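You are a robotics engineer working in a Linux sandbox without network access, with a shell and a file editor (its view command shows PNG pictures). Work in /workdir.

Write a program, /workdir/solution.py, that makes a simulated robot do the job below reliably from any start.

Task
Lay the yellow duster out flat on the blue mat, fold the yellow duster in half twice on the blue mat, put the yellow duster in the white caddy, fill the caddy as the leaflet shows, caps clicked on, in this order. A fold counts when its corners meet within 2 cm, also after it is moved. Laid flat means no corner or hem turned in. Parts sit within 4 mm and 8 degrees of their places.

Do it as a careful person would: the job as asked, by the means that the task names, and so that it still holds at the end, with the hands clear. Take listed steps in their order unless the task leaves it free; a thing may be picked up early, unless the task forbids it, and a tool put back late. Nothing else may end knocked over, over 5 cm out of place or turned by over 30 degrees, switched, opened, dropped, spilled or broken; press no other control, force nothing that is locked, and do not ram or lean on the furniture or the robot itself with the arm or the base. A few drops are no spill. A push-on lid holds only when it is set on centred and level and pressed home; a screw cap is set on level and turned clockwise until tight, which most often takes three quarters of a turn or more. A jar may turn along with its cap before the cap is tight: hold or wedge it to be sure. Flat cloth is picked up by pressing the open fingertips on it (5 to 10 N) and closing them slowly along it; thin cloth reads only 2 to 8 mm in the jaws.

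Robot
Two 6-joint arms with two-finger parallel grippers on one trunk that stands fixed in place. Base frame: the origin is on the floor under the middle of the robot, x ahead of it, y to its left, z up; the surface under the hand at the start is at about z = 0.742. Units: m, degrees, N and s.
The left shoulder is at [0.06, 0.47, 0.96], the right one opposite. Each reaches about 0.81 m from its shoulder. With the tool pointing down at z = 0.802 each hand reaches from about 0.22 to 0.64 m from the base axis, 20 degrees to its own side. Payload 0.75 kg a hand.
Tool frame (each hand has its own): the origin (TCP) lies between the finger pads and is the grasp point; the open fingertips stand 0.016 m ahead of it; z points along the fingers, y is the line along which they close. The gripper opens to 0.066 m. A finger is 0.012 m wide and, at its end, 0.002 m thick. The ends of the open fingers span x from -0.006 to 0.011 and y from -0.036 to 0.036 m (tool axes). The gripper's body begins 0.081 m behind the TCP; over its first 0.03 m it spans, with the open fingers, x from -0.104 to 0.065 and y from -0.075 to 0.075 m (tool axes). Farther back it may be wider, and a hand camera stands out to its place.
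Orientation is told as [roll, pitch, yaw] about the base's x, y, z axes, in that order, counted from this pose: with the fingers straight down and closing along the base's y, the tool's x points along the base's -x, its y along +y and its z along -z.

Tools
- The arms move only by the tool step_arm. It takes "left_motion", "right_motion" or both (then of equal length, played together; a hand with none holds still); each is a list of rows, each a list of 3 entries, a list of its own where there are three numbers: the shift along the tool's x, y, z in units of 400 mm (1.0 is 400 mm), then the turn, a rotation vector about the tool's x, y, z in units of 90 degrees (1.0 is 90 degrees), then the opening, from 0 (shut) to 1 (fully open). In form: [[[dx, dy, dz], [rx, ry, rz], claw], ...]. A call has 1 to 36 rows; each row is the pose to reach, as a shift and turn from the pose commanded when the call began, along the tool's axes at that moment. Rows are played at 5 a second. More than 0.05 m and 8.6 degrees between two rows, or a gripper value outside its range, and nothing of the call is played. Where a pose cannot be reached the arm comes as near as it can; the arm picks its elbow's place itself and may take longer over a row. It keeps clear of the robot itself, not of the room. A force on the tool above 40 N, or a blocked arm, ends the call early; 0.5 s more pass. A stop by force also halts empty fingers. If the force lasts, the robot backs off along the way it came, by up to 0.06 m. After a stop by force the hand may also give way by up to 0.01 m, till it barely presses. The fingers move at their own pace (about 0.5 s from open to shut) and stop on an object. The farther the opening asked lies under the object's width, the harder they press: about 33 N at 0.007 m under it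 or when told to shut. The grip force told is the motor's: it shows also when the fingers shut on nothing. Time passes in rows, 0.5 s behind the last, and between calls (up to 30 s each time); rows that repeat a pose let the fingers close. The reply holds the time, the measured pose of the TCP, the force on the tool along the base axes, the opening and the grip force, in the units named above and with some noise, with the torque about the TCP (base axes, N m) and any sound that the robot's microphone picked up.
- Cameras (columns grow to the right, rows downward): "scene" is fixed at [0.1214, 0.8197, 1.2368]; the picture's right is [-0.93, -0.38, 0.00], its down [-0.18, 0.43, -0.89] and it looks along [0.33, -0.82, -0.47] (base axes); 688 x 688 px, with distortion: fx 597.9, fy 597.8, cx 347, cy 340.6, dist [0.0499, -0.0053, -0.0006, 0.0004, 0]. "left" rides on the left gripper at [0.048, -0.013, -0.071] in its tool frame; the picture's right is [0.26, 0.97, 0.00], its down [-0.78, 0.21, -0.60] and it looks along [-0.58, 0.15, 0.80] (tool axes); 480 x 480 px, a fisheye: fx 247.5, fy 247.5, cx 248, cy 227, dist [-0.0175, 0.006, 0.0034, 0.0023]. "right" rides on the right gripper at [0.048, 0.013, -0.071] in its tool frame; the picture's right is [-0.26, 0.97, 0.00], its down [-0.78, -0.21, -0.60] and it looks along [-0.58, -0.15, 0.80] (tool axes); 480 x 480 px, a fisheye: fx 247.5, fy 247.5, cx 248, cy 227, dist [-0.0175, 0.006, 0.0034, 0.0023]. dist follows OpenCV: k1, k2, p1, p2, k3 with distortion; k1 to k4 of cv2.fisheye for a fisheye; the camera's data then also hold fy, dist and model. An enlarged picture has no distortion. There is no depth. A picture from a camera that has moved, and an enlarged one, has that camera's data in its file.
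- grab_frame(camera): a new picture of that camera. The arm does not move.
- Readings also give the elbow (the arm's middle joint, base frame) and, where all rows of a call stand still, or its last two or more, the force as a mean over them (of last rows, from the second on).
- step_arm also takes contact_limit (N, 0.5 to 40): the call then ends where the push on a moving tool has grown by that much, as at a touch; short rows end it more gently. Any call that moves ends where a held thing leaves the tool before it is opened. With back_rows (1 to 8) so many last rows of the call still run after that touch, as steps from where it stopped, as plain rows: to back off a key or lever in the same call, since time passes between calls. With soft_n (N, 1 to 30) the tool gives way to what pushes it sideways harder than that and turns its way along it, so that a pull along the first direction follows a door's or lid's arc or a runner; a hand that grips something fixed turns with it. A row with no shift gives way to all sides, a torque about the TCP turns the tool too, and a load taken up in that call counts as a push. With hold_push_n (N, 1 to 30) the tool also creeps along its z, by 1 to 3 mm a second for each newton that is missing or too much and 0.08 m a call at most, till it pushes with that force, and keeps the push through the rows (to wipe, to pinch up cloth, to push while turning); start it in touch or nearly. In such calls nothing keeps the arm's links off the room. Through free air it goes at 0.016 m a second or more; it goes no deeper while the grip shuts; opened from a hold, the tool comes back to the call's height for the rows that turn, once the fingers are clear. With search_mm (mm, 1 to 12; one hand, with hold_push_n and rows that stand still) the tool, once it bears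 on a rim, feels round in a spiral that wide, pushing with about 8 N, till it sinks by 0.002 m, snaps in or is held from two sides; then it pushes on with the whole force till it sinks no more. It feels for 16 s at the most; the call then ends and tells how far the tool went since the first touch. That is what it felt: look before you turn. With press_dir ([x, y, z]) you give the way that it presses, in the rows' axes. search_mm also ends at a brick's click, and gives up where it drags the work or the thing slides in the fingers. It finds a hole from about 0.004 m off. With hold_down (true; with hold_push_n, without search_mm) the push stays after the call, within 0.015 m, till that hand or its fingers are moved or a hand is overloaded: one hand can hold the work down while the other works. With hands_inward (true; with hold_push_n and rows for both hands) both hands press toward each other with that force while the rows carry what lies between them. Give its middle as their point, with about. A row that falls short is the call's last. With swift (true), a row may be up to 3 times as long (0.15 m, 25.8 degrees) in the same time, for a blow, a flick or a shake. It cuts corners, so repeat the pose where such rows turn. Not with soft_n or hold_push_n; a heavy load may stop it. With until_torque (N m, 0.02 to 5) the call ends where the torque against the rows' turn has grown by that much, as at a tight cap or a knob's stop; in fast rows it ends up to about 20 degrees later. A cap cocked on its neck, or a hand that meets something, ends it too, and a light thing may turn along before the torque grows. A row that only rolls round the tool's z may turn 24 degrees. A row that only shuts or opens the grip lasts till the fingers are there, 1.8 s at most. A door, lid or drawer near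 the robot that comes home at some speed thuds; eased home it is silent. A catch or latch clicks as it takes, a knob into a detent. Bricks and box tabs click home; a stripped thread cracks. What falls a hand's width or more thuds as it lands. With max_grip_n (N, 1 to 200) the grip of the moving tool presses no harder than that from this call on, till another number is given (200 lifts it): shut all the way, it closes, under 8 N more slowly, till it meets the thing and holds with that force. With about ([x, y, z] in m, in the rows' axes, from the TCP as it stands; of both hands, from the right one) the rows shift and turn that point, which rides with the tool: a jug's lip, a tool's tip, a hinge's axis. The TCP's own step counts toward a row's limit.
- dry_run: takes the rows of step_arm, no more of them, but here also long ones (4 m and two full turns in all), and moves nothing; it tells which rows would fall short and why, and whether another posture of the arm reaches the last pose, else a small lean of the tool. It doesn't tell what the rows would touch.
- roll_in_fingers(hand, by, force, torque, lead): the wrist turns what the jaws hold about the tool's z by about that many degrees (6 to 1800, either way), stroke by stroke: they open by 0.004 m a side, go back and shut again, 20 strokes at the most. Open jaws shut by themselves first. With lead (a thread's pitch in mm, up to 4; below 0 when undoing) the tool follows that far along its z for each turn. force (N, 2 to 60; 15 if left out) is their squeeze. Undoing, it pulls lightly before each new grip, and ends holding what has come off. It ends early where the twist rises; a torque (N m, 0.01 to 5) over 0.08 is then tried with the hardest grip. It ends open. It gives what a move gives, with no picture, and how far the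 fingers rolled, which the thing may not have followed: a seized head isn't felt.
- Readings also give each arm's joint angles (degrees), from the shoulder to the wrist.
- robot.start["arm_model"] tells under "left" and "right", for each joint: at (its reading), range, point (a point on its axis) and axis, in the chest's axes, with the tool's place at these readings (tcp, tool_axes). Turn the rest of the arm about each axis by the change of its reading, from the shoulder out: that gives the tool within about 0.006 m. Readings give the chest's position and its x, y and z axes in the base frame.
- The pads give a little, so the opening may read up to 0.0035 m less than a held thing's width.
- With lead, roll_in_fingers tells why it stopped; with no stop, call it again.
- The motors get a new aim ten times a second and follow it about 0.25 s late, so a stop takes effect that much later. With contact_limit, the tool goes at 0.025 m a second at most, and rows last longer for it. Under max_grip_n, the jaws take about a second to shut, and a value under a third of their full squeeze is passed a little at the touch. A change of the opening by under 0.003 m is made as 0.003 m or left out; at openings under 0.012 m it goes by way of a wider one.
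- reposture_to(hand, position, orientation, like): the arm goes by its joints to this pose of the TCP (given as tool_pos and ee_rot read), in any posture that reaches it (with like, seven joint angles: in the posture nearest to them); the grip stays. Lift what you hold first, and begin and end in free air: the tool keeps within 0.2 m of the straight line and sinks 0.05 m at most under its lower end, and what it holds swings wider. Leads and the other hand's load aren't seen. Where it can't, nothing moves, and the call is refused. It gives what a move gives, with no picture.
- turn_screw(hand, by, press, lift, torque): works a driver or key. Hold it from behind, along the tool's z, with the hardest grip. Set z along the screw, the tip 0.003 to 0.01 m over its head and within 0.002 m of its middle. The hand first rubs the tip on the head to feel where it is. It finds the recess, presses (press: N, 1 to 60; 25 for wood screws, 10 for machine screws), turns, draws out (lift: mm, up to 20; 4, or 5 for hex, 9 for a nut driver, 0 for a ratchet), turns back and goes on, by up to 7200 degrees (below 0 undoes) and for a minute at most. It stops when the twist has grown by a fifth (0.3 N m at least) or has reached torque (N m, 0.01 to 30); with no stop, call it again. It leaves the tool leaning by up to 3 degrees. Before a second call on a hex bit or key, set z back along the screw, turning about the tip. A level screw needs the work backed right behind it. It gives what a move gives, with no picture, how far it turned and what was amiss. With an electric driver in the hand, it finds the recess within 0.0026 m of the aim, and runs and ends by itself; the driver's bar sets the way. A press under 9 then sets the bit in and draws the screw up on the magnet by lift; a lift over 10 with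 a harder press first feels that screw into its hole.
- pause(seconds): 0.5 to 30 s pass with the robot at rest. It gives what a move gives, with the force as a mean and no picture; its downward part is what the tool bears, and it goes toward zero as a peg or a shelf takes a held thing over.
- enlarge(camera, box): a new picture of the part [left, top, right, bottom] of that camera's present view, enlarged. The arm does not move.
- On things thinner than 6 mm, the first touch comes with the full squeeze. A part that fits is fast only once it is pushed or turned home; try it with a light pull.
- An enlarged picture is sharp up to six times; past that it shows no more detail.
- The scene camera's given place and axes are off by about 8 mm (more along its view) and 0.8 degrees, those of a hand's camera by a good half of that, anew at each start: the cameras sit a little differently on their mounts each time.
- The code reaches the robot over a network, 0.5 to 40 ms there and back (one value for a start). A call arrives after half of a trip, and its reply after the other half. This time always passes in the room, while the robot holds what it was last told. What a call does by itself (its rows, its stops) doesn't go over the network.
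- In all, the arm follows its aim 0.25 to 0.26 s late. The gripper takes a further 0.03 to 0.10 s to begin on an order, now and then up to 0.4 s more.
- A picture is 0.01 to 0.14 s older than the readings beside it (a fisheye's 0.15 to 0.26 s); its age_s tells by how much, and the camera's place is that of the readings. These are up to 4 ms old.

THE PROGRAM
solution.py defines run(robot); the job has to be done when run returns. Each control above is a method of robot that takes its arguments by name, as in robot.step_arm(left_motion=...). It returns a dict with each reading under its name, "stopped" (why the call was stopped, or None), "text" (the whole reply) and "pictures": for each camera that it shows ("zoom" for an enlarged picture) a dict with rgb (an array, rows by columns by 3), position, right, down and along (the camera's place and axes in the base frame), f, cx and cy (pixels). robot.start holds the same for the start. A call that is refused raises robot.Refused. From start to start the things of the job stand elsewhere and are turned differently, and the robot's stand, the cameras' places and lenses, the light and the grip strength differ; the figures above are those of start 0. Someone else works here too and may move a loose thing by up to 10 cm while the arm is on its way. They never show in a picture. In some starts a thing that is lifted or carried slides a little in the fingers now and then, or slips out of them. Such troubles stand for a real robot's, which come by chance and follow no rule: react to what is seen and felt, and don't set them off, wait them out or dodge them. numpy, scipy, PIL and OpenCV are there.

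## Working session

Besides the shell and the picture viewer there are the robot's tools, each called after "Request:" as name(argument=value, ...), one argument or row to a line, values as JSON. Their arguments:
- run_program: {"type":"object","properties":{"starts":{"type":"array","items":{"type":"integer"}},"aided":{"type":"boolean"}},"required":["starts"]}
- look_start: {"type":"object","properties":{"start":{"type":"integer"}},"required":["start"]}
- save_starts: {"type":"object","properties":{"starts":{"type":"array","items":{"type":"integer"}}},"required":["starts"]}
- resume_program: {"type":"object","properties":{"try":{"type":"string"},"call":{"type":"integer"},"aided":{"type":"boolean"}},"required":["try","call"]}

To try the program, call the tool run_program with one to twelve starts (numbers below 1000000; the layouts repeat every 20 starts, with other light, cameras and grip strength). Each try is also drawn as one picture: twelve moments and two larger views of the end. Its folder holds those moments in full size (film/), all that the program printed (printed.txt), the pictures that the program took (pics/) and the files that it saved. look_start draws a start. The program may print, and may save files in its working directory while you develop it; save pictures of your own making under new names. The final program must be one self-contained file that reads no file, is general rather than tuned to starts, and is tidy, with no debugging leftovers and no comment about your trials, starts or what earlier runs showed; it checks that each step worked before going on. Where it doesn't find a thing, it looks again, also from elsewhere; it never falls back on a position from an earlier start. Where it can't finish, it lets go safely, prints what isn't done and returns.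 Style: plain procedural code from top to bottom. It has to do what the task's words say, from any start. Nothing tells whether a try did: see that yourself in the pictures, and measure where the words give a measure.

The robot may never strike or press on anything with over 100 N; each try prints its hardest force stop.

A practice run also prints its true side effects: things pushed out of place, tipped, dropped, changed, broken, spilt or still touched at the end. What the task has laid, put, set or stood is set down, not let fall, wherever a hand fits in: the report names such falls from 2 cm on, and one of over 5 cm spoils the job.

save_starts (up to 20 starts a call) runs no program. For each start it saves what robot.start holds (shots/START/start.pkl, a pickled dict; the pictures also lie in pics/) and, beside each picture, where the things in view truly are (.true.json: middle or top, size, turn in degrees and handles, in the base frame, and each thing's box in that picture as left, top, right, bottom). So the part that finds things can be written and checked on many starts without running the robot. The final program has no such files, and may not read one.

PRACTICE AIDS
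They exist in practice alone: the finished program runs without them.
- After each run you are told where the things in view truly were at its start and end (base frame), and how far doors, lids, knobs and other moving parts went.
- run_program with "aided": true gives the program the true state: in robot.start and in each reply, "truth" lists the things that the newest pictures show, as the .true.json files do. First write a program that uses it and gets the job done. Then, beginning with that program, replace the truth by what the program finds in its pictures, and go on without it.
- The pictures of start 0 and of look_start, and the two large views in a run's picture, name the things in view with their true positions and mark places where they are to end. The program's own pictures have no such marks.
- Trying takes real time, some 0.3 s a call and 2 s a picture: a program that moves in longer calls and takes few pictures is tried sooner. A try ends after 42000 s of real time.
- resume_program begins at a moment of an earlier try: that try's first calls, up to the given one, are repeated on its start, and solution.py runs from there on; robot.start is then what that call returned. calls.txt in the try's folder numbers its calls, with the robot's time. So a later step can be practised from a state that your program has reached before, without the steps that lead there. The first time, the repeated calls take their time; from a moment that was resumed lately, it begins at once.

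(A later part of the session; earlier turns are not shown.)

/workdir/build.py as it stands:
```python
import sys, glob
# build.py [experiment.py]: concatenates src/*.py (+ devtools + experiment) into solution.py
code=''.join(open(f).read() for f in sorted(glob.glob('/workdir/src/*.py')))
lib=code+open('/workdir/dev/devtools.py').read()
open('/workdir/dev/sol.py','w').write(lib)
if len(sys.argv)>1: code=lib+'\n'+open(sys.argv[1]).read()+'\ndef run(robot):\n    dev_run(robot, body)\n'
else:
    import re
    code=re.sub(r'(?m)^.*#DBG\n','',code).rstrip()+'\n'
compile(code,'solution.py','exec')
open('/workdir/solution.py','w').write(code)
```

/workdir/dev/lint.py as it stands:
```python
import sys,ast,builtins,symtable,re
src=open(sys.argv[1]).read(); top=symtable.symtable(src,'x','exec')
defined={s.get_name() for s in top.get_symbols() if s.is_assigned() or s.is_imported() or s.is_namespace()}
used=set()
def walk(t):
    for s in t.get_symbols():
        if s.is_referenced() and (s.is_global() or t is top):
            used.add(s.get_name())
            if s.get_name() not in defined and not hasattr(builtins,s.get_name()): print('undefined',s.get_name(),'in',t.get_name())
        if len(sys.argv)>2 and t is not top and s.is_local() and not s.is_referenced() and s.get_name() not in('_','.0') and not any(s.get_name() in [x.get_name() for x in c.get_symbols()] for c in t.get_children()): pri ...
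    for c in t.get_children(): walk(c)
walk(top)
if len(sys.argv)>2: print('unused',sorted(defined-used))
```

Request:
run_program(
  starts=[5732,5733,5734,5735,5736,5737,5738,5739,5741,5742,5743,5748],
  aided=true,
)

```text
start 5732: the program ran to its end; ended at 676 s after 418 calls; force stops 0; side effects: none; picture: runs/070_start5732/film.png
truly, at the start (base frame, m): yellow duster middle [0.324, 0.448, 0.757], its own corners [[0.375, 0.491, 0.741], [0.434, 0.437, 0.741], [0.258, 0.448, 0.741], [0.286, 0.546, 0.741]], 26% lying open; blue mat top [0.466, 0.11, 0.742], turned -90.0 degrees; white caddy top [0.419, -0.225, 0.745], turned -90.0 degrees; screen mist bottle middle [0.476, 0.442, 0.79], turned -44.0 degrees; swab tube middle [0.631, 0.5, 0.781], turned 171.0 degrees; lens brush middle [0.702, 0.44, 0.783], turned -3.0 degrees; air blower middle [0.565, 0.443, 0.797], turned -157.0 degrees; bottle cap middle [0.733, 0.329, 0.755], turned 178.0 degrees; tube cap middle [0.553, 0.359, 0.747], turned -178.0 degrees; white caddy middle [0.456, -0.225, 0.755], turned -90.0 degrees
truly, at the end (base frame, m): yellow duster middle [0.324, 0.448, 0.757], its own corners [[0.375, 0.491, 0.741], [0.434, 0.437, 0.741], [0.258, 0.448, 0.741], [0.286, 0.546, 0.741]], 26% lying open; blue mat top [0.466, 0.11, 0.742], turned -90.0 degrees; white caddy top [0.442, -0.214, 0.745], turned -90.0 degrees; screen mist bottle middle [0.589, -0.135, 0.795], turned -127.0 degrees; swab tube middle [0.59, -0.184, 0.786], turned 75.0 degrees; lens brush middle [0.59, -0.23, 0.788], turned -48.0 degrees; air blower middle [0.588, -0.286, 0.802], turned 118.0 degrees; bottle cap middle [0.589, -0.135, 0.836], turned -69.0 degrees; tube cap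 middle [0.59, -0.184, 0.825], turned 143.0 degrees; green plug middle [0.312, -0.42, 0.745], turned -90.0 degrees; orange plug middle [0.314, -0.465, 0.744], turned -90.0 degrees; yellow plug middle [0.314, -0.51, 0.745], turned -90.0 degrees; green lead middle [0.446, -0.421, 0.742]; orange lead middle [0.446, -0.465, 0.742]; yellow lead middle [0.446, -0.51, 0.742]; white caddy middle [0.479, -0.214, 0.755], turned -90.0 degrees
filled
not toppled {} clicks 2 {'bottle': ([0.0, 0.5, -0.5], 0), 'tube': ([1.0, 0.0, 0.0], 0), 'brush': ([1.0, -1.0, 0.0], 0), 'blower': ([-1.0, -1.0, -0.5], 0), 'bottle cap': ([0.0, 0.0, 1.5], 0), 'tube cap': ([0.0, 0.0, 0.4], 0)}

start 5733: the program ran to its end; ended at 649 s after 424 calls; force stops 0; side effects: none; picture: runs/070_start5733/film.png
truly, at the start (base frame, m): yellow duster middle [0.328, 0.327, 0.764], its own corners [[0.377, 0.401, 0.741], [0.425, 0.31, 0.744], [0.327, 0.356, 0.798], [0.309, 0.413, 0.741]], 19% lying open; blue mat top [0.466, 0.01, 0.742], turned -90.0 degrees; white caddy top [0.419, -0.325, 0.745], turned -90.0 degrees; screen mist bottle middle [0.534, 0.283, 0.79], turned 88.0 degrees; swab tube middle [0.594, 0.273, 0.781], turned -105.0 degrees; lens brush middle [0.483, 0.314, 0.783], turned -111.0 degrees; air blower middle [0.532, 0.374, 0.797], turned 111.0 degrees; bottle cap middle [0.677, 0.417, 0.755], turned -26.0 degrees; tube cap middle [0.474, 0.258, 0.747], turned -78.0 degrees; white caddy middle [0.456, -0.325, 0.755], turned -90.0 degrees
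truly, at the end (base frame, m): yellow duster middle [0.327, 0.328, 0.763], its own corners [[0.376, 0.4, 0.741], [0.425, 0.31, 0.743], [0.327, 0.356, 0.797], [0.31, 0.413, 0.741]], 19% lying open; blue mat top [0.466, 0.01, 0.742], turned -90.0 degrees; white caddy top [0.418, -0.328, 0.745], turned -90.0 degrees; screen mist bottle middle [0.565, -0.249, 0.795], turned 104.0 degrees; swab tube middle [0.565, -0.298, 0.786], turned -149.0 degrees; lens brush middle [0.566, -0.342, 0.788], turned -161.0 degrees; air blower middle [0.566, -0.399, 0.802], turned 32.0 degrees; bottle cap middle [0.565, -0.249, 0.836], turned -69.0 degrees; tube cap middle [0.565, -0.298, 0.825], turned -115.0 degrees; green plug middle [0.312, -0.52, 0.745], turned -90.0 degrees; white caddy middle [0.455, -0.328, 0.755], turned -90.0 degrees; orange plug middle [0.314, -0.565, 0.744], turned -90.0 degrees; green lead middle [0.446, -0.521, 0.742]; yellow plug middle [0.314, -0.61, 0.745], turned -90.0 degrees; orange lead middle [0.446, -0.565, 0.742]; yellow lead middle [0.446, -0.61, 0.742]
filled
not toppled {} clicks 2 {'bottle': ([0.0, 0.5, -0.5], 0), 'tube': ([0.0, 0.0, 0.0], 0), 'brush': ([1.0, 1.0, 0.0], 0), 'blower': ([1.0, 0.0, -0.5], 0), 'bottle cap': ([0.0, 0.0, 1.5], 0), 'tube cap': ([0.0, 0.0, 0.4], 0)}

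start 5734: the program ran to its end; ended at 534 s after 349 calls; force stops 0; side effects: none; picture: runs/070_start5734/film.png
truly, at the start (base frame, m): yellow duster middle [0.344, 0.231, 0.762], its own corners [[0.392, 0.272, 0.741], [0.441, 0.188, 0.741], [0.317, 0.243, 0.795], [0.328, 0.332, 0.741]], 21% lying open; blue mat top [0.466, -0.09, 0.742], turned -90.0 degrees; white caddy top [0.419, -0.425, 0.745], turned -90.0 degrees; screen mist bottle middle [0.552, 0.344, 0.79], turned -71.0 degrees; swab tube middle [0.777, 0.228, 0.781], turned 135.0 degrees; lens brush middle [0.6, 0.192, 0.783], turned -119.0 degrees; air blower middle [0.486, 0.246, 0.797], turned -171.0 degrees; bottle cap middle [0.696, 0.239, 0.755], turned -151.0 degrees; tube cap middle [0.609, 0.275, 0.747], turned -159.0 degrees; white caddy middle [0.456, -0.425, 0.755], turned -90.0 degrees
truly, at the end (base frame, m): yellow duster middle [0.345, 0.231, 0.762], its own corners [[0.392, 0.272, 0.741], [0.443, 0.19, 0.741], [0.318, 0.243, 0.796], [0.328, 0.332, 0.741]], 21% lying open; blue mat top [0.466, -0.09, 0.742], turned -90.0 degrees; white caddy top [0.425, -0.424, 0.745], turned -90.0 degrees; screen mist bottle middle [0.573, -0.346, 0.795], turned -157.0 degrees; swab tube middle [0.573, -0.395, 0.786], turned 163.0 degrees; lens brush middle [0.572, -0.44, 0.788], turned -156.0 degrees; air blower middle [0.573, -0.497, 0.802], turned 131.0 degrees; bottle cap middle [0.573, -0.346, 0.836], turned -78.0 degrees; tube cap middle [0.573, -0.395, 0.825], turned 159.0 degrees; white caddy middle [0.462, -0.424, 0.755], turned -90.0 degrees; green plug middle [0.312, -0.62, 0.745], turned -90.0 degrees; green lead middle [0.446, -0.621, 0.742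]; orange plug middle [0.314, -0.665, 0.744], turned -90.0 degrees; orange lead middle [0.446, -0.665, 0.742]; yellow plug middle [0.314, -0.71, 0.745], turned -90.0 degrees; green plug middle [0.58, -0.62, 0.745], turned -90.0 degrees
filled
not toppled {} clicks 2 {'bottle': ([1.0, -0.5, -0.5], 0), 'tube': ([1.0, -1.0, 0.0], 0), 'brush': ([0.0, -1.0, 0.0], 0), 'blower': ([1.0, -2.0, -0.5], 0), 'bottle cap': ([0.0, 0.0, 1.5], 0), 'tube cap': ([0.0, 0.0, 0.4], 0)}

start 5735: the program ran to its end; ended at 624 s after 403 calls; force stops 0; side effects: none; picture: runs/070_start5735/film.png
truly, at the start (base frame, m): yellow duster middle [0.335, 0.323, 0.762], its own corners [[0.384, 0.4, 0.741], [0.427, 0.294, 0.741], [0.332, 0.324, 0.807], [0.294, 0.427, 0.741]], 21% lying open; blue mat top [0.466, 0.01, 0.742], turned -90.0 degrees; white caddy top [0.419, -0.325, 0.745], turned -90.0 degrees; screen mist bottle middle [0.547, 0.268, 0.79], turned -59.0 degrees; swab tube middle [0.544, 0.331, 0.781], turned -157.0 degrees; lens brush middle [0.698, 0.268, 0.783], turned -11.0 degrees; air blower middle [0.758, 0.343, 0.797], turned -178.0 degrees; bottle cap middle [0.449, 0.411, 0.755], turned -84.0 degrees; tube cap middle [0.496, 0.32, 0.747], turned 6.0 degrees; white caddy middle [0.456, -0.325, 0.755], turned -90.0 degrees
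truly, at the end (base frame, m): yellow duster middle [0.335, 0.323, 0.762], its own corners [[0.384, 0.4, 0.741], [0.427, 0.294, 0.741], [0.332, 0.324, 0.807], [0.294, 0.427, 0.741]], 21% lying open; blue mat top [0.466, 0.01, 0.742], turned -90.0 degrees; white caddy top [0.421, -0.327, 0.745], turned -91.0 degrees; screen mist bottle middle [0.569, -0.251, 0.795], turned -82.0 degrees; swab tube middle [0.568, -0.299, 0.786], turned 155.0 degrees; lens brush middle [0.568, -0.344, 0.788], turned 141.0 degrees; air blower middle [0.567, -0.4, 0.802], turned 104.0 degrees; bottle cap middle [0.569, -0.251, 0.836], turned -51.0 degrees; tube cap middle [0.568, -0.299, 0.825], turned -44.0 degrees; green plug middle [0.312, -0.52, 0.745], turned -90.0 degrees; white caddy middle [0.458, -0.327, 0.755], turned -91.0 degrees; orange plug middle [0.315, -0.565, 0.744], turned -90.0 degrees; green lead middle [0.446, -0.52, 0.742]; orange lead middle [0.446, -0.565, 0.742]; yellow plug middle [0.314, -0.61, 0.745], turned -90.0 degrees; yellow lead middle [0.446, -0.61, 0.742]
filled
not toppled {} clicks 2 {'bottle': ([1.0, -2.5, -0.5], 0), 'tube': ([0.0, -2.0, 0.0], 0), 'brush': ([0.0, -2.0, 0.0], 0), 'blower': ([-1.0, -2.0, -0.5], 0), 'bottle cap': ([0.0, 0.0, 1.5], 0), 'tube cap': ([0.0, 0.0, 0.4], 0)}

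start 5736: the program ran to its end; ended at 81 s after 57 calls; force stops 0; side effects: none; picture: runs/070_start5736/film.png
truly, at the start (base frame, m): yellow duster middle [0.351, 0.332, 0.759], its own corners [[0.44, 0.402, 0.741], [0.457, 0.309, 0.741], [0.337, 0.359, 0.792], [0.289, 0.402, 0.742]], 22% lying open; blue mat top [0.466, 0.01, 0.742], turned -90.0 degrees; white caddy top [0.419, -0.325, 0.745], turned -90.0 degrees; screen mist bottle middle [0.709, 0.269, 0.79], turned 113.0 degrees; swab tube middle [0.54, 0.338, 0.781], turned -140.0 degrees; lens brush middle [0.66, 0.33, 0.783], turned 100.0 degrees; air blower middle [0.738, 0.378, 0.797], turned 80.0 degrees; bottle cap middle [0.554, 0.266, 0.755], turned -39.0 degrees; tube cap middle [0.474, 0.388, 0.747], turned 137.0 degrees; white caddy middle [0.456, -0.325, 0.755], turned -90.0 degrees
truly, at the end (base frame, m): yellow duster middle [0.351, 0.332, 0.759], its own corners [[0.44, 0.402, 0.741], [0.457, 0.309, 0.741], [0.337, 0.359, 0.792], [0.289, 0.402, 0.742]], 22% lying open; blue mat top [0.466, 0.01, 0.742], turned -90.0 degrees; white caddy top [0.419, -0.325, 0.745], turned -90.0 degrees; screen mist bottle middle [0.703, 0.172, 0.757], turned -37.0 degrees; swab tube middle [0.54, 0.338, 0.781], turned -140.0 degrees; lens brush middle [0.66, 0.33, 0.783], turned 100.0 degrees; air blower middle [0.738, 0.378, 0.797], turned 80.0 degrees; bottle cap middle [0.554, 0.266, 0.755], turned -39.0 degrees; tube cap middle [0.474, 0.388, 0.747], turned 137.0 degrees; green plug middle [0.312, -0.52, 0.745], turned -90.0 degrees; white caddy middle [0.456, -0.325, 0.755], turned -90.0 degrees; orange plug middle [0.315, -0.565, 0.744], turned -90.0 degrees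; green lead middle [0.446, -0.52, 0.742]; orange lead middle [0.446, -0.565, 0.742]; yellow plug middle [0.314, -0.61, 0.745], turned -90.0 degrees; yellow lead middle [0.446, -0.61, 0.742]
gave up the bottle is not in its place
not toppled {'bottle cap': 'left'} clicks 0 {'bottle': ([137.0, 418.5, -38.5], 92), 'tube': ([-26.0, 633.0, -5.0], 0), 'brush': ([94.0, 670.0, -5.0], 0), 'blower': ([172.0, 774.0, -5.5], 0), 'bottle cap': ([-149.0, 94.0, -41.5], 0), 'tube cap': ([-66.0, 50.0, -72.6], 0)}

start 5737: the program ran to its end; ended at 580 s after 376 calls; force stops 0; side effects: none; picture: runs/070_start5737/film.png
truly, at the start (base frame, m): yellow duster middle [0.367, 0.277, 0.766], its own corners [[0.42, 0.317, 0.741], [0.464, 0.243, 0.741], [0.327, 0.285, 0.802], [0.314, 0.368, 0.741]], 20% lying open; blue mat top [0.516, -0.04, 0.742], turned -90.0 degrees; white caddy top [0.469, -0.375, 0.745], turned -90.0 degrees; screen mist bottle middle [0.608, 0.233, 0.79], turned -59.0 degrees; swab tube middle [0.736, 0.234, 0.781], turned -174.0 degrees; lens brush middle [0.691, 0.312, 0.783], turned 100.0 degrees; air blower middle [0.528, 0.382, 0.797], turned 180.0 degrees; bottle cap middle [0.498, 0.298, 0.755], turned -40.0 degrees; tube cap middle [0.668, 0.263, 0.747], turned 102.0 degrees
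truly, at the end (base frame, m): yellow duster middle [0.367, 0.277, 0.766], its own corners [[0.42, 0.317, 0.741], [0.464, 0.243, 0.741], [0.327, 0.285, 0.802], [0.314, 0.368, 0.741]], 20% lying open; blue mat top [0.516, -0.04, 0.742], turned -90.0 degrees; white caddy top [0.476, -0.381, 0.745], turned -90.0 degrees; screen mist bottle middle [0.623, -0.303, 0.795], turned -124.0 degrees; swab tube middle [0.623, -0.352, 0.786], turned -83.0 degrees; lens brush middle [0.624, -0.397, 0.788], turned 48.0 degrees; air blower middle [0.622, -0.453, 0.802], turned 111.0 degrees; bottle cap middle [0.623, -0.303, 0.836], turned 79.0 degrees; tube cap middle [0.623, -0.352, 0.825], turned 58.0 degrees; green plug middle [0.362, -0.57, 0.745], turned -90.0 degrees; white caddy middle [0.513, -0.381, 0.755], turned -90.0 degrees; orange plug middle [0.365, -0.615, 0.744], turned -90.0 degrees; green lead middle [0.496, -0.57, 0.742]; yellow plug middle [0.364, -0.66, 0.745], turned -90.0 degrees; orange lead middle [0.496, -0.615, 0.742]; yellow lead middle [0.496, -0.66, 0.742]
filled
not toppled {} clicks 2 {'bottle': ([0.0, -0.5, -0.5], 0), 'tube': ([0.0, -1.0, 0.0], 0), 'brush': ([1.0, -1.0, 0.0], 0), 'blower': ([-1.0, -1.0, -0.5], 0), 'bottle cap': ([0.0, 0.0, 1.5], 0), 'tube cap': ([0.0, 0.0, 0.4], 0)}

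start 5738: the program ran to its end; ended at 512 s after 341 calls; force stops 0; side effects: none; picture: runs/070_start5738/film.png
truly, at the start (base frame, m): yellow duster middle [0.383, 0.427, 0.762], its own corners [[0.428, 0.474, 0.741], [0.484, 0.412, 0.749], [0.354, 0.445, 0.794], [0.36, 0.485, 0.741]], 19% lying open; blue mat top [0.516, 0.06, 0.742], turned -90.0 degrees; white caddy top [0.469, -0.275, 0.745], turned -90.0 degrees; screen mist bottle middle [0.712, 0.445, 0.79], turned -162.0 degrees; swab tube middle [0.558, 0.332, 0.781], turned 174.0 degrees; lens brush middle [0.601, 0.416, 0.783], turned 165.0 degrees; air blower middle [0.519, 0.178, 0.799], turned 40.0 degrees; bottle cap middle [0.625, 0.319, 0.755], turned -180.0 degrees; tube cap middle [0.758, 0.378, 0.747], turned 131.0 degrees; white caddy middle [0.506, -0.275, 0.755], turned -90.0 degrees
truly, at the end (base frame, m): yellow duster middle [0.383, 0.427, 0.762], its own corners [[0.428, 0.474, 0.741], [0.484, 0.412, 0.749], [0.354, 0.445, 0.794], [0.36, 0.485, 0.741]], 19% lying open; blue mat top [0.516, 0.06, 0.742], turned -90.0 degrees; white caddy top [0.466, -0.278, 0.745], turned -90.0 degrees; screen mist bottle middle [0.613, -0.201, 0.795], turned 121.0 degrees; swab tube middle [0.614, -0.249, 0.786], turned 141.0 degrees; lens brush middle [0.613, -0.294, 0.788], turned 119.0 degrees; air blower middle [0.612, -0.35, 0.802], turned -144.0 degrees; bottle cap middle [0.613, -0.201, 0.836], turned 80.0 degrees; tube cap middle [0.614, -0.249, 0.825], turned 65.0 degrees; green plug middle [0.362, -0.47, 0.745], turned -90.0 degrees; orange plug middle [0.365, -0.515, 0.744], turned -90.0 degrees; yellow plug middle [0.364, -0.56, 0.745], turned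 -90.0 degrees; green lead middle [0.496, -0.47, 0.742]; orange lead middle [0.496, -0.515, 0.742]; white caddy middle [0.503, -0.278, 0.755], turned -90.0 degrees; yellow lead middle [0.496, -0.56, 0.742]
filled
not toppled {} clicks 2 {'bottle': ([0.0, -1.5, -0.5], 0), 'tube': ([1.0, -1.0, 0.0], 0), 'brush': ([0.0, -1.0, 0.0], 0), 'blower': ([-1.0, -1.0, -0.5], 0), 'bottle cap': ([0.0, 0.0, 1.5], 0), 'tube cap': ([0.0, 0.0, 0.4], 0)}

start 5739: the program ran to its end; ended at 129 s after 87 calls; force stops 0; side effects: none; picture: runs/070_start5739/film.png
truly, at the start (base frame, m): yellow duster middle [0.394, 0.33, 0.758], its own corners [[0.465, 0.402, 0.741], [0.509, 0.319, 0.741], [0.327, 0.32, 0.741], [0.37, 0.417, 0.741]], 27% lying open; blue mat top [0.516, 0.01, 0.742], turned -90.0 degrees; white caddy top [0.469, -0.325, 0.745], turned -90.0 degrees; screen mist bottle middle [0.748, 0.286, 0.79], turned 86.0 degrees; swab tube middle [0.784, 0.387, 0.781], turned 178.0 degrees; lens brush middle [0.451, 0.441, 0.783], turned -15.0 degrees; air blower middle [0.543, 0.404, 0.797], turned -31.0 degrees; bottle cap middle [0.726, 0.35, 0.755], turned 53.0 degrees; tube cap middle [0.676, 0.254, 0.747], turned 93.0 degrees
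truly, at the end (base frame, m): yellow duster middle [0.394, 0.33, 0.758], its own corners [[0.465, 0.402, 0.741], [0.509, 0.319, 0.741], [0.327, 0.32, 0.741], [0.37, 0.417, 0.741]], 27% lying open; blue mat top [0.516, 0.01, 0.742], turned -90.0 degrees; white caddy top [0.469, -0.325, 0.745], turned -90.0 degrees; screen mist bottle middle [0.67, -0.092, 0.758], turned 49.0 degrees; swab tube middle [0.784, 0.387, 0.781], turned 178.0 degrees; lens brush middle [0.451, 0.441, 0.783], turned -15.0 degrees; air blower middle [0.543, 0.404, 0.797], turned -31.0 degrees; bottle cap middle [0.726, 0.35, 0.755], turned 53.0 degrees; tube cap middle [0.676, 0.254, 0.747], turned 93.0 degrees; green plug middle [0.362, -0.52, 0.745], turned -90.0 degrees; orange plug middle [0.365, -0.565, 0.744], turned -90.0 degrees; white caddy middle [0.506, -0.325, 0.755], turned -90.0 degrees; green lead middle [0.496, -0.52, 0.742]; yellow plug middle [0.364, -0.61, 0.745], turned -90.0 degrees; orange lead middle [0.496, -0.565, 0.742]; yellow lead middle [0.496, -0.61, 0.742]
gave up the bottle is not in its place
not toppled {'bottle cap': 'right'} clicks 0 {'bottle': ([54.0, 154.5, -37.5], 90), 'tube': ([168.0, 682.0, -5.0], 0), 'brush': ([-165.0, 781.0, -5.0], 0), 'blower': ([-73.0, 800.0, -5.5], 0), 'bottle cap': ([56.0, 442.0, -42.5], 0), 'tube cap': ([-108.0, -133.0, -72.6], 0)}

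start 5741: the program ran to its end; ended at 578 s after 391 calls; force stops 0; side effects: none; picture: runs/070_start5741/film.png
truly, at the start (base frame, m): yellow duster middle [0.426, 0.451, 0.761], its own corners [[0.469, 0.486, 0.741], [0.521, 0.429, 0.743], [0.393, 0.472, 0.794], [0.363, 0.538, 0.742]], 19% lying open; blue mat top [0.566, 0.11, 0.742], turned -90.0 degrees; white caddy top [0.519, -0.225, 0.745], turned -90.0 degrees; screen mist bottle middle [0.572, 0.397, 0.79], turned 58.0 degrees; swab tube middle [0.649, 0.429, 0.781], turned -156.0 degrees; lens brush middle [0.647, 0.492, 0.783], turned -173.0 degrees; air blower middle [0.758, 0.528, 0.797], turned -164.0 degrees; bottle cap middle [0.671, 0.367, 0.755], turned 152.0 degrees; tube cap middle [0.742, 0.429, 0.747], turned -61.0 degrees
truly, at the end (base frame, m): yellow duster middle [0.426, 0.451, 0.761], its own corners [[0.469, 0.486, 0.741], [0.521, 0.429, 0.743], [0.393, 0.472, 0.794], [0.363, 0.538, 0.742]], 19% lying open; blue mat top [0.566, 0.11, 0.742], turned -90.0 degrees; white caddy top [0.523, -0.225, 0.745], turned -90.0 degrees; screen mist bottle middle [0.67, -0.147, 0.795], turned -10.0 degrees; swab tube middle [0.67, -0.196, 0.786], turned 142.0 degrees; lens brush middle [0.67, -0.241, 0.788], turned 92.0 degrees; air blower middle [0.669, -0.297, 0.802], turned 107.0 degrees; bottle cap middle [0.67, -0.147, 0.836], turned 29.0 degrees; tube cap middle [0.67, -0.196, 0.825], turned -131.0 degrees; green plug middle [0.412, -0.42, 0.745], turned -90.0 degrees; orange plug middle [0.414, -0.465, 0.744], turned -90.0 degrees; yellow plug middle [0.414, -0.51, 0.745], turned -90.0 degrees; green lead middle [0.546, -0.421, 0.742]; orange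 lead middle [0.546, -0.465, 0.742]; yellow lead middle [0.546, -0.51, 0.742]; white caddy middle [0.56, -0.225, 0.755], turned -90.0 degrees
filled
not toppled {} clicks 2 {'bottle': ([0.0, -0.5, -0.5], 0), 'tube': ([0.0, -1.0, 0.0], 0), 'brush': ([0.0, -1.0, 0.0], 0), 'blower': ([-1.0, -1.0, -0.5], 0), 'bottle cap': ([0.0, 0.0, 1.5], 0), 'tube cap': ([0.0, 0.0, 0.4], 0)}

start 5742: the program ran to its end; ended at 546 s after 375 calls; force stops 0; side effects: none; picture: runs/070_start5742/film.png
truly, at the start (base frame, m): yellow duster middle [0.333, 0.437, 0.762], its own corners [[0.374, 0.48, 0.741], [0.429, 0.407, 0.744], [0.313, 0.464, 0.794], [0.295, 0.524, 0.741]], 19% lying open; blue mat top [0.466, 0.11, 0.742], turned -90.0 degrees; white caddy top [0.419, -0.225, 0.745], turned -90.0 degrees; screen mist bottle middle [0.646, 0.475, 0.79], turned 6.0 degrees; swab tube middle [0.575, 0.372, 0.781], turned 16.0 degrees; lens brush middle [0.633, 0.334, 0.783], turned 28.0 degrees; air blower middle [0.488, 0.477, 0.797], turned 88.0 degrees; bottle cap middle [0.544, 0.458, 0.755], turned -107.0 degrees; tube cap middle [0.505, 0.374, 0.747], turned -125.0 degrees; white caddy middle [0.456, -0.225, 0.755], turned -90.0 degrees
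truly, at the end (base frame, m): yellow duster middle [0.333, 0.437, 0.762], its own corners [[0.374, 0.48, 0.741], [0.429, 0.407, 0.744], [0.313, 0.464, 0.794], [0.295, 0.524, 0.741]], 19% lying open; blue mat top [0.466, 0.11, 0.742], turned -90.0 degrees; white caddy top [0.414, -0.227, 0.745], turned -91.0 degrees; screen mist bottle middle [0.562, -0.151, 0.795], turned 36.0 degrees; swab tube middle [0.562, -0.199, 0.786], turned -20.0 degrees; lens brush middle [0.56, -0.245, 0.788], turned -15.0 degrees; air blower middle [0.56, -0.3, 0.802], turned 3.0 degrees; bottle cap middle [0.562, -0.151, 0.836], turned 141.0 degrees; tube cap middle [0.562, -0.199, 0.825], turned 171.0 degrees; green plug middle [0.312, -0.42, 0.745], turned -90.0 degrees; orange plug middle [0.314, -0.465, 0.744], turned -90.0 degrees; yellow plug middle [0.314, -0.51, 0.745], turned -90.0 degrees; green lead middle [0.446, -0.421, 0.742]; orange lead middle [0.446, -0.465, 0.742]; yellow lead middle [0.446, -0.51, 0.742]; white caddy middle [0.451, -0.227, 0.755], turned -91.0 degrees
filled
not toppled {} clicks 2 {'bottle': ([1.0, -2.5, -0.5], 0), 'tube': ([1.0, -2.0, 0.0], 0), 'brush': ([-1.0, -3.0, 0.0], 0), 'blower': ([-1.0, -2.0, -0.5], 0), 'bottle cap': ([0.0, 0.0, 1.5], 0), 'tube cap': ([0.0, 0.0, 0.4], 0)}

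start 5743: the program ran to its end; ended at 431 s after 292 calls; force stops 0; side effects: none; picture: runs/070_start5743/film.png
truly, at the start (base frame, m): yellow duster middle [0.422, 0.28, 0.762], its own corners [[0.469, 0.311, 0.741], [0.525, 0.252, 0.741], [0.407, 0.3, 0.795], [0.402, 0.372, 0.741]], 20% lying open; blue mat top [0.566, -0.04, 0.742], turned -90.0 degrees; white caddy top [0.519, -0.375, 0.745], turned -90.0 degrees; screen mist bottle middle [0.756, 0.314, 0.79], turned -126.0 degrees; swab tube middle [0.642, 0.286, 0.781], turned -137.0 degrees; lens brush middle [0.555, 0.211, 0.783], turned -132.0 degrees; air blower middle [0.572, 0.415, 0.797], turned -18.0 degrees; bottle cap middle [0.634, 0.339, 0.755], turned -23.0 degrees; tube cap middle [0.559, 0.297, 0.747], turned -67.0 degrees; white caddy middle [0.556, -0.375, 0.755], turned -90.0 degrees
truly, at the end (base frame, m): yellow duster middle [0.422, 0.28, 0.762], its own corners [[0.469, 0.311, 0.741], [0.525, 0.252, 0.741], [0.407, 0.3, 0.795], [0.402, 0.372, 0.741]], 20% lying open; blue mat top [0.566, -0.04, 0.742], turned -90.0 degrees; white caddy top [0.515, -0.378, 0.745], turned -91.0 degrees; screen mist bottle middle [0.664, -0.302, 0.795], turned 143.0 degrees; swab tube middle [0.662, -0.351, 0.786], turned -91.0 degrees; lens brush middle [0.663, -0.396, 0.788], turned -158.0 degrees; air blower middle [0.662, -0.453, 0.802], turned -89.0 degrees; bottle cap middle [0.759, -0.193, 0.756], turned -45.0 degrees; tube cap middle [0.559, 0.297, 0.747], turned -67.0 degrees; green plug middle [0.412, -0.57, 0.745], turned -90.0 degrees; white caddy middle [0.552, -0.379, 0.755], turned -91.0 degrees; orange plug middle [0.414, -0.615, 0.744], turned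 -90.0 degrees; yellow plug middle [0.414, -0.66, 0.745], turned -90.0 degrees; green lead middle [0.546, -0.571, 0.742]; orange lead middle [0.546, -0.615, 0.742]
gave up the bottle cap is not in its place
not toppled {} clicks 0 {'bottle': ([2.0, -2.5, -0.5], 0), 'tube': ([0.0, -3.0, 0.0], 0), 'brush': ([1.0, -3.0, 0.0], 0), 'blower': ([0.0, -4.0, -0.5], 0), 'bottle cap': ([95.0, 109.0, -78.5], 90), 'tube cap': ([-103.0, 648.0, -77.6], 0)}

start 5748: the program ran to its end; ended at 546 s after 373 calls; force stops 0; side effects: none; picture: runs/070_start5748/film.png
truly, at the start (base frame, m): yellow duster middle [0.329, 0.267, 0.76], its own corners [[0.38, 0.299, 0.741], [0.428, 0.242, 0.743], [0.284, 0.29, 0.787], [0.293, 0.365, 0.741]], 20% lying open; blue mat top [0.466, -0.09, 0.742], turned -90.0 degrees; white caddy top [0.419, -0.425, 0.745], turned -90.0 degrees; screen mist bottle middle [0.674, 0.309, 0.79], turned 121.0 degrees; swab tube middle [0.469, 0.2, 0.781], turned 88.0 degrees; lens brush middle [0.621, 0.323, 0.783], turned -102.0 degrees; air blower middle [0.604, 0.249, 0.797], turned 89.0 degrees; bottle cap middle [0.714, 0.254, 0.755], turned -151.0 degrees; tube cap middle [0.583, 0.164, 0.747], turned -101.0 degrees
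truly, at the end (base frame, m): yellow duster middle [0.329, 0.267, 0.76], its own corners [[0.38, 0.299, 0.741], [0.428, 0.242, 0.743], [0.284, 0.29, 0.787], [0.293, 0.365, 0.741]], 20% lying open; blue mat top [0.466, -0.09, 0.742], turned -90.0 degrees; white caddy top [0.421, -0.425, 0.745], turned -90.0 degrees; screen mist bottle middle [0.568, -0.348, 0.795], turned -16.0 degrees; swab tube middle [0.568, -0.396, 0.786], turned 64.0 degrees; lens brush middle [0.568, -0.442, 0.788], turned -155.0 degrees; air blower middle [0.567, -0.497, 0.802], turned 26.0 degrees; bottle cap middle [0.568, -0.348, 0.836], turned 151.0 degrees; tube cap middle [0.834, 0.178, 0.747], turned -59.0 degrees; white caddy middle [0.458, -0.425, 0.755], turned -90.0 degrees; green plug middle [0.312, -0.62, 0.745], turned -90.0 degrees; green lead middle [0.446, -0.62, 0.742]; orange plug middle [0.315, -0.665, 0.744], turned -90.0 degrees; orange lead middle [0.446, -0.665, 0.742]; yellow plug middle [0.314, -0.71, 0.745], turned -90.0 degrees; yellow lead middle [0.446, -0.71, 0.742]
gave up the tube cap is not in its place
not toppled {} clicks 1 {'bottle': ([0.0, -1.5, -0.5], 0), 'tube': ([0.0, -1.0, 0.0], 0), 'brush': ([0.0, -2.0, 0.0], 0), 'blower': ([-1.0, -1.0, -0.5], 0), 'bottle cap': ([0.0, 0.0, 1.5], 0), 'tube cap': ([266.0, 574.0, -77.6], 0)}
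```

```bash
cd /workdir && python3 build.py && python3 dev/lint.py solution.py; cmp solution.py dev/final_069b.py && echo same; wc solution.py
```

```text
same
  2855  18713 141463 solution.py
```

```bash
cd /workdir && for s in 36 39 43 48; do echo "== 57$s"; ls runs/070_start57$s | head -20; grep -E "DROPPED|LIES|RIGHTING|EXAMINE|STOP|located" runs/070_start57$s/dbg.txt | cut -c1-220 | head -30; tail -5 runs/070_start57$s/printed.txt | cut -c1-250; done
```

```text
== 5736
calls.txt
ck_found.pkl
dbg.txt
film
film.png
log.pkl
pics
printed.txt
solution.py
[34 38s] located blower [(0.97, 'err [4.3, -1.3, 0.5] tilt 0.0/0')]
[34 38s] located bottle [(0.8, 'err [4.2, -2.4, 0.5] tilt 0.0/0'), (-0.23, 'err [-149.9, -7.0, 0.5] tilt 0.0/0')]
[34 38s] located tube [(0.9, 'err [3.3, -1.3, 0.0] tilt 0.0/0'), (0.0, 'err [-383.6, -348.9, 0.0] tilt 0.0/0'), (-0.0, 'err [307.1, -342.5, 0.0] tilt 0.0/0')]
[34 38s] located brush [(0.89, 'err [4.1, -1.3, 0.0] tilt 0.0/0')]
[34 38s] located bottle cap [(0.94, 'err [2.5, -2.1, 0.0] tilt 0.0/0'), (-0.0, 'err [281.4, -174.2, 0.0] tilt 0.0/0')]
[34 38s] located tube cap [(0.86, 'err [3.4, -0.3, 0.6] tilt 0.0/0'), (0.0, 'err [-317.5, -398.7, 0.6] tilt 0.0/0'), (0.0, 'err [327.5, -389.7, 0.6] tilt 0.0/0')]
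[44 57s] DROPPED bottle [0.6038 0.1503] 50
[52 68s] located bottle [(-0.42, 'err [-8.0, -35.5, 33.5] tilt 0.0/92')]
[56 73s] EXAMINE bottle [(np.float64(0.91), 65), (np.float64(0.91), 65), (np.float64(0.88), -115), (np.float64(0.88), -115), (np.float64(0.47), -30)]
[56 73s] LIES bottle TRUE [0.697 0.168 0.757] tilt 92 yaw -37.0 MINE (array([0.697, 0.166, 0.756]), 65)
gave up the bottle is not in its place
not toppled {'bottle cap': 'left'} clicks 0 {'bottle': ([137.0, 418.5, -38.5], 92), 'tube': ([-26.0, 633.0, -5.0], 0), 'brush': ([94.0, 670.0, -5.0], 0), 'blower': ([172.0, 774.0, -5.5], 0), 'bottle cap': ([-149.0, 94.0, -41.5], 0), 'tube cap': ([-66
== 5739
calls.txt
ck_found.pkl
dbg.txt
film
film.png
log.pkl
pics
printed.txt
solution.py
[34 38s] located blower [(0.99, 'err [0.1, -1.1, 0.5] tilt 0.0/0')]
[34 38s] located bottle [(0.88, 'err [2.0, -1.5, 0.5] tilt 0.0/0'), (-0.24, 'err [-16.4, 62.3, 0.5] tilt 0.0/0')]
[34 38s] located tube [(0.88, 'err [2.7, -1.5, 0.0] tilt 0.0/0'), (0.0, 'err [-529.0, -300.9, 0.0] tilt 0.0/0'), (0.0, 'err [-604.0, -399.9, 0.0] tilt 0.0/0')]
[34 38s] located brush [(0.0, 'err [-1.4, 0.7, 0.0] tilt 0.0/0'), (-0.0, 'err [86.7, -22.7, 0.0] tilt 0.0/0')]
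[34 38s] located bottle cap [(0.92, 'err [1.7, -0.4, 0.0] tilt 0.0/0')]
[34 38s] located tube cap [(0.92, 'err [2.3, -2.2, 0.6] tilt 0.0/0'), (0.02, 'err [-324.5, 89.7, 0.6] tilt 0.0/0'), (0.0, 'err [-495.5, -267.3, 0.6] tilt 0.0/0')]
[40 51s] located brush [(0.0, 'err [-1.1, 4.0, 0.0] tilt 0.0/0')]
[46 60s] located brush [(0.85, 'err [-0.2, -0.7, 0.0] tilt 0.0/0')]
[69 96s] DROPPED bottle [ 0.5553 -0.1284] -40
[82 115s] located bottle [(-0.31, 'err [-23.6, 26.1, 34.5] tilt 0.0/90'), (-0.43, 'err [16.8, 5.5, 34.5] tilt 0.0/90')]
[86 120s] EXAMINE bottle [(np.float64(0.61), -15), (np.float64(0.47), 44), (np.float64(0.81), 139), (np.float64(0.91), -41)]
[86 120s] LIES bottle TRUE [ 0.668 -0.094  0.758] tilt 90 yaw 49.0 MINE (array([ 0.669, -0.092,  0.759]), -41)
gave up the bottle is not in its place
not toppled {'bottle cap': 'right'} clicks 0 {'bottle': ([54.0, 154.5, -37.5], 90), 'tube': ([168.0, 682.0, -5.0], 0), 'brush': ([-165.0, 781.0, -5.0], 0), 'blower': ([-73.0, 800.0, -5.5], 0), 'bottle cap': ([56.0, 442.0, -42.5], 0), 'tube cap': ([-1
== 5743
calls.txt
ck_blower.pkl
ck_bottle.pkl
ck_brush.pkl
ck_found.pkl
ck_tube.pkl
dbg.txt
film
film.png
log.pkl
pics
printed.txt
solution.py
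[34 40s] located blower [(0.97, 'err [-0.3, -0.7, 0.5] tilt 0.0/0')]
[34 40s] located bottle [(0.96, 'err [0.9, -1.0, 0.5] tilt 0.0/0'), (0.03, 'err [-118.4, 23.9, 0.5] tilt 0.0/0')]
[34 40s] located tube [(0.87, 'err [1.4, -1.2, 0.0] tilt 0.0/0'), (0.0, 'err [-311.7, -205.2, 0.0] tilt 0.0/0'), (0.0, 'err [-380.7, -304.2, 0.0] tilt 0.0/0')]
[34 40s] located brush [(0.36, 'err [0.1, -2.2, 0.0] tilt 0.0/0'), (0.0, 'err [15.2, 208.9, 0.0] tilt 0.0/0')]
[34 40s] located bottle cap [(0.97, 'err [0.8, -0.7, 0.0] tilt 0.0/0')]
[34 40s] located tube cap [(0.96, 'err [0.2, -1.3, 0.6] tilt 0.0/0'), (0.0, 'err [-297.7, -315.1, 0.6] tilt 0.0/0'), (0.0, 'err [-129.7, -27.1, 0.6] tilt 0.0/0')]
[40 51s] located brush [(0.88, 'err [-0.2, -0.1, 0.0] tilt 0.0/0')]
[97 134s] DROPPED tube [ 0.5647 -0.176 ] 113
[110 152s] located tube [(0.11, 'err [1.4, -12.2, 28.0] tilt 0.0/90'), (-0.24, 'err [-10.5, 24.5, 28.0] tilt 0.0/90')]
[114 158s] EXAMINE tube [(np.float64(0.9), 114), (np.float64(0.9), 114), (np.float64(0.85), -66), (np.float64(0.86), -66)]
[114 158s] LIES tube TRUE [ 0.496 -0.155  0.755] tilt 90 yaw -156.0 MINE (array([ 0.497, -0.152,  0.757]), 114)
[114 158s] RIGHTING tube right [114.453  65.      0.011] (array([ 0.4973, -0.1523,  0.742 ]), array([-0.,  0.,  1.])) 114.45284263818797
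[132 194s] located tube [(0.94, 'err [0.3, 1.9, 0.0] tilt 0.0/0')]
[136 200s] EXAMINE tube [(np.float64(0.91), 'up')]
[255 371s] DROPPED bottle cap [ 0.6345 -0.2101] 116
[268 390s] located bottle cap [(0.73, 'err [-2.7, -1.4, 1.0] tilt 0.0/90')]
[272 395s] EXAMINE bottle cap [(np.float64(0.63), 'up'), (np.float64(0.95), -62), (np.float64(1.05), 118), (np.float64(1.05), 118), (np.float64(1.05), 118), (np.float64(0.95), -62), (np.float64(0.95), -62)]
[272 395s] LIES bottle cap TRUE [ 0.68  -0.163  0.756] tilt 90 yaw -152.0 MINE (array([ 0.68 , -0.162,  0.756]), 118)
[272 395s] RIGHTING bottle cap right [269.921 -80.      0.011] (array([ 0.438 , -0.1674,  0.7553]), array([-0.8667, -0.4988,  0.    ])) 29.920545940733618
[287 420s] located bottle cap [(0.8, 'err [1.8, 1.2, 1.0] tilt 0.0/90')]
[291 424s] EXAMINE bottle cap [(np.float64(0.82), 'up'), (np.float64(0.95), 45), (np.float64(0.95), 45), (np.float64(0.65), 102), (np.float64(1.06), -135), (np.float64(1.05), -135), (np.float64(0.66), -81)]
[291 424s] LIES bottle cap TRUE [ 0.753 -0.193  0.756] tilt 90 yaw -45.0 MINE (array([ 0.752, -0.192,  0.757]), -135)
gave up the bottle cap is not in its place
not toppled {} clicks 0 {'bottle': ([2.0, -2.5, -0.5], 0), 'tube': ([0.0, -3.0, 0.0], 0), 'brush': ([1.0, -3.0, 0.0], 0), 'blower': ([0.0, -4.0, -0.5], 0), 'bottle cap': ([95.0, 109.0, -78.5], 90), 'tube cap': ([-103.0, 648.0, -77.6], 0)}
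== 5748
calls.txt
ck_blower.pkl
ck_bottle.pkl
ck_bottlecap.pkl
ck_brush.pkl
ck_found.pkl
ck_tube.pkl
dbg.txt
film
film.png
log.pkl
pics
printed.txt
solution.py
[34 42s] located blower [(0.98, 'err [1.1, -1.5, 0.5] tilt 0.0/0')]
[34 42s] located bottle [(0.84, 'err [1.6, -0.5, 0.5] tilt 0.0/0'), (-0.25, 'err [42.5, -53.1, 0.5] tilt 0.0/0')]
[34 42s] located tube [(0.95, 'err [0.2, -1.7, 0.0] tilt 0.0/0'), (0.0, 'err [-128.7, 91.0, 0.0] tilt 0.0/0'), (0.0, 'err [-302.7, -305.0, 0.0] tilt 0.0/0')]
[34 42s] located brush [(0.86, 'err [0.9, -0.7, 0.0] tilt 0.0/0')]
[34 42s] located bottle cap [(0.95, 'err [0.1, -0.8, 0.0] tilt 0.0/0')]
[34 42s] located tube cap [(0.95, 'err [0.2, -1.1, 0.6] tilt 0.0/0'), (0.02, 'err [-248.8, 129.5, 0.6] tilt 0.0/0'), (0.0, 'err [-416.8, -269.5, 0.6] tilt 0.0/0')]
[43 63s] DROPPED bottle [0.5347 0.0586] 78
[51 73s] located bottle [(-0.19, 'err [-1.9, -16.4, 34.5] tilt 0.0/90')]
[55 79s] EXAMINE bottle [(np.float64(0.93), 88), (np.float64(0.84), -92)]
[55 79s] LIES bottle TRUE [0.552 0.125 0.758] tilt 90 yaw 178.0 MINE (array([0.553, 0.125, 0.757]), 88)
[55 79s] RIGHTING bottle left [267.743 -65.      0.011] (array([0.553 , 0.1249, 0.742 ]), array([0., 0., 1.])) -152.2567323879376
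[73 112s] located bottle [(0.59, 'err [-0.2, -4.6, -1.5] tilt 0.0/8'), (-0.0, 'err [267.7, -158.6, -1.5] tilt 0.0/8')]
[77 118s] EXAMINE bottle [(np.float64(0.74), 'up')]
[233 344s] DROPPED bottle cap [0.5361 0.0576] -122
[241 355s] located bottle cap [(0.86, 'err [-2.3, 1.8, 1.0] tilt 0.0/90')]
[245 360s] EXAMINE bottle cap [(np.float64(0.72), 'up'), (np.float64(0.94), 45), (np.float64(0.94), 45), (np.float64(1.05), -136), (np.float64(1.05), -135), (np.float64(1.05), -135), (np.float64(0.94), 44)]
[245 360s] LIES bottle cap TRUE [0.519 0.039 0.756] tilt 90 yaw 135.0 MINE (array([0.52 , 0.038, 0.755]), -135)
[245 360s] RIGHTING bottle cap right [ 44.856 -45.      0.011] (array([ 0.3978, -0.222 ,  0.742 ]), array([-0., -0.,  1.])) 44.85558944182395
[264 396s] located bottle cap [(0.96, 'err [0.7, 0.6, 0.0] tilt 0.0/0'), (-0.0, 'err [470.7, 347.2, -2.0] tilt 0.0/0')]
[268 402s] EXAMINE bottle cap [(np.float64(1.08), 'up'), (np.float64(0.78), -13), (np.float64(0.79), 78), (np.float64(0.81), 167), (np.float64(0.81), 167), (np.float64(0.81), -102), (np.float64(0.78), -13)]
[308 460s] located tube cap [(0.9, 'err [-0.6, -0.7, 0.6] tilt 0.0/0'), (0.0, 'err [-679.7, -326.4, 0.6] tilt 0.0/0'), (-0.0, 'err [-12.7, -186.2, 0.6] tilt 0.0/0')]
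[312 465s] EXAMINE tube cap [(np.float64(1.03), 'up'), (np.float64(0.81), -12), (np.float64(0.84), 107), (np.float64(0.82), 148), (np.float64(0.82), 164), (np.float64(0.84), -73), (np.float64(0.82), -31)]
[318 474s] located tube cap [(0.94, 'err [-2.0, -1.0, 0.6] tilt 0.0/0')]
[322 478s] EXAMINE tube cap [(np.float64(1.06), 'up'), (np.float64(0.83), -6), (np.float64(0.84), 109), (np.float64(0.83), 153), (np.float64(0.83), 174), (np.float64(0.85), -71), (np.float64(0.83), -16)]
[328 486s] located tube cap [(0.94, 'err [-2.3, -1.1, 0.6] tilt 0.0/0')]
[332 490s] EXAMINE tube cap [(np.float64(1.05), 'up'), (np.float64(0.82), -15), (np.float64(0.84), 106), (np.float64(0.82), 157), (np.float64(0.82), 166), (np.float64(0.84), -74), (np.float64(0.82), -22)]
[338 499s] located tube cap [(0.94, 'err [-2.7, -1.2, 0.6] tilt 0.0/0')]
[342 502s] EXAMINE tube cap [(np.float64(1.02), 'up'), (np.float64(0.81), -1), (np.float64(0.84), 111), (np.float64(0.82), 147), (np.float64(0.82), 175), (np.float64(0.84), -70), (np.float64(0.82), -34)]
[348 512s] located tube cap [(0.93, 'err [-2.6, -0.7, 0.6] tilt 0.0/0')]
[352 515s] EXAMINE tube cap [(np.float64(1.06), 'up'), (np.float64(0.82), -14), (np.float64(0.83), 105), (np.float64(0.83), 157), (np.float64(0.83), 165), (np.float64(0.84), -74), (np.float64(0.82), -22)]
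gave up the tube cap is not in its place
not toppled {} clicks 1 {'bottle': ([0.0, -1.5, -0.5], 0), 'tube': ([0.0, -1.0, 0.0], 0), 'brush': ([0.0, -2.0, 0.0], 0), 'blower': ([-1.0, -1.0, -0.5], 0), 'bottle cap': ([0.0, 0.0, 1.5], 0), 'tube cap': ([266.0, 574.0, -77.6], 0)}
```

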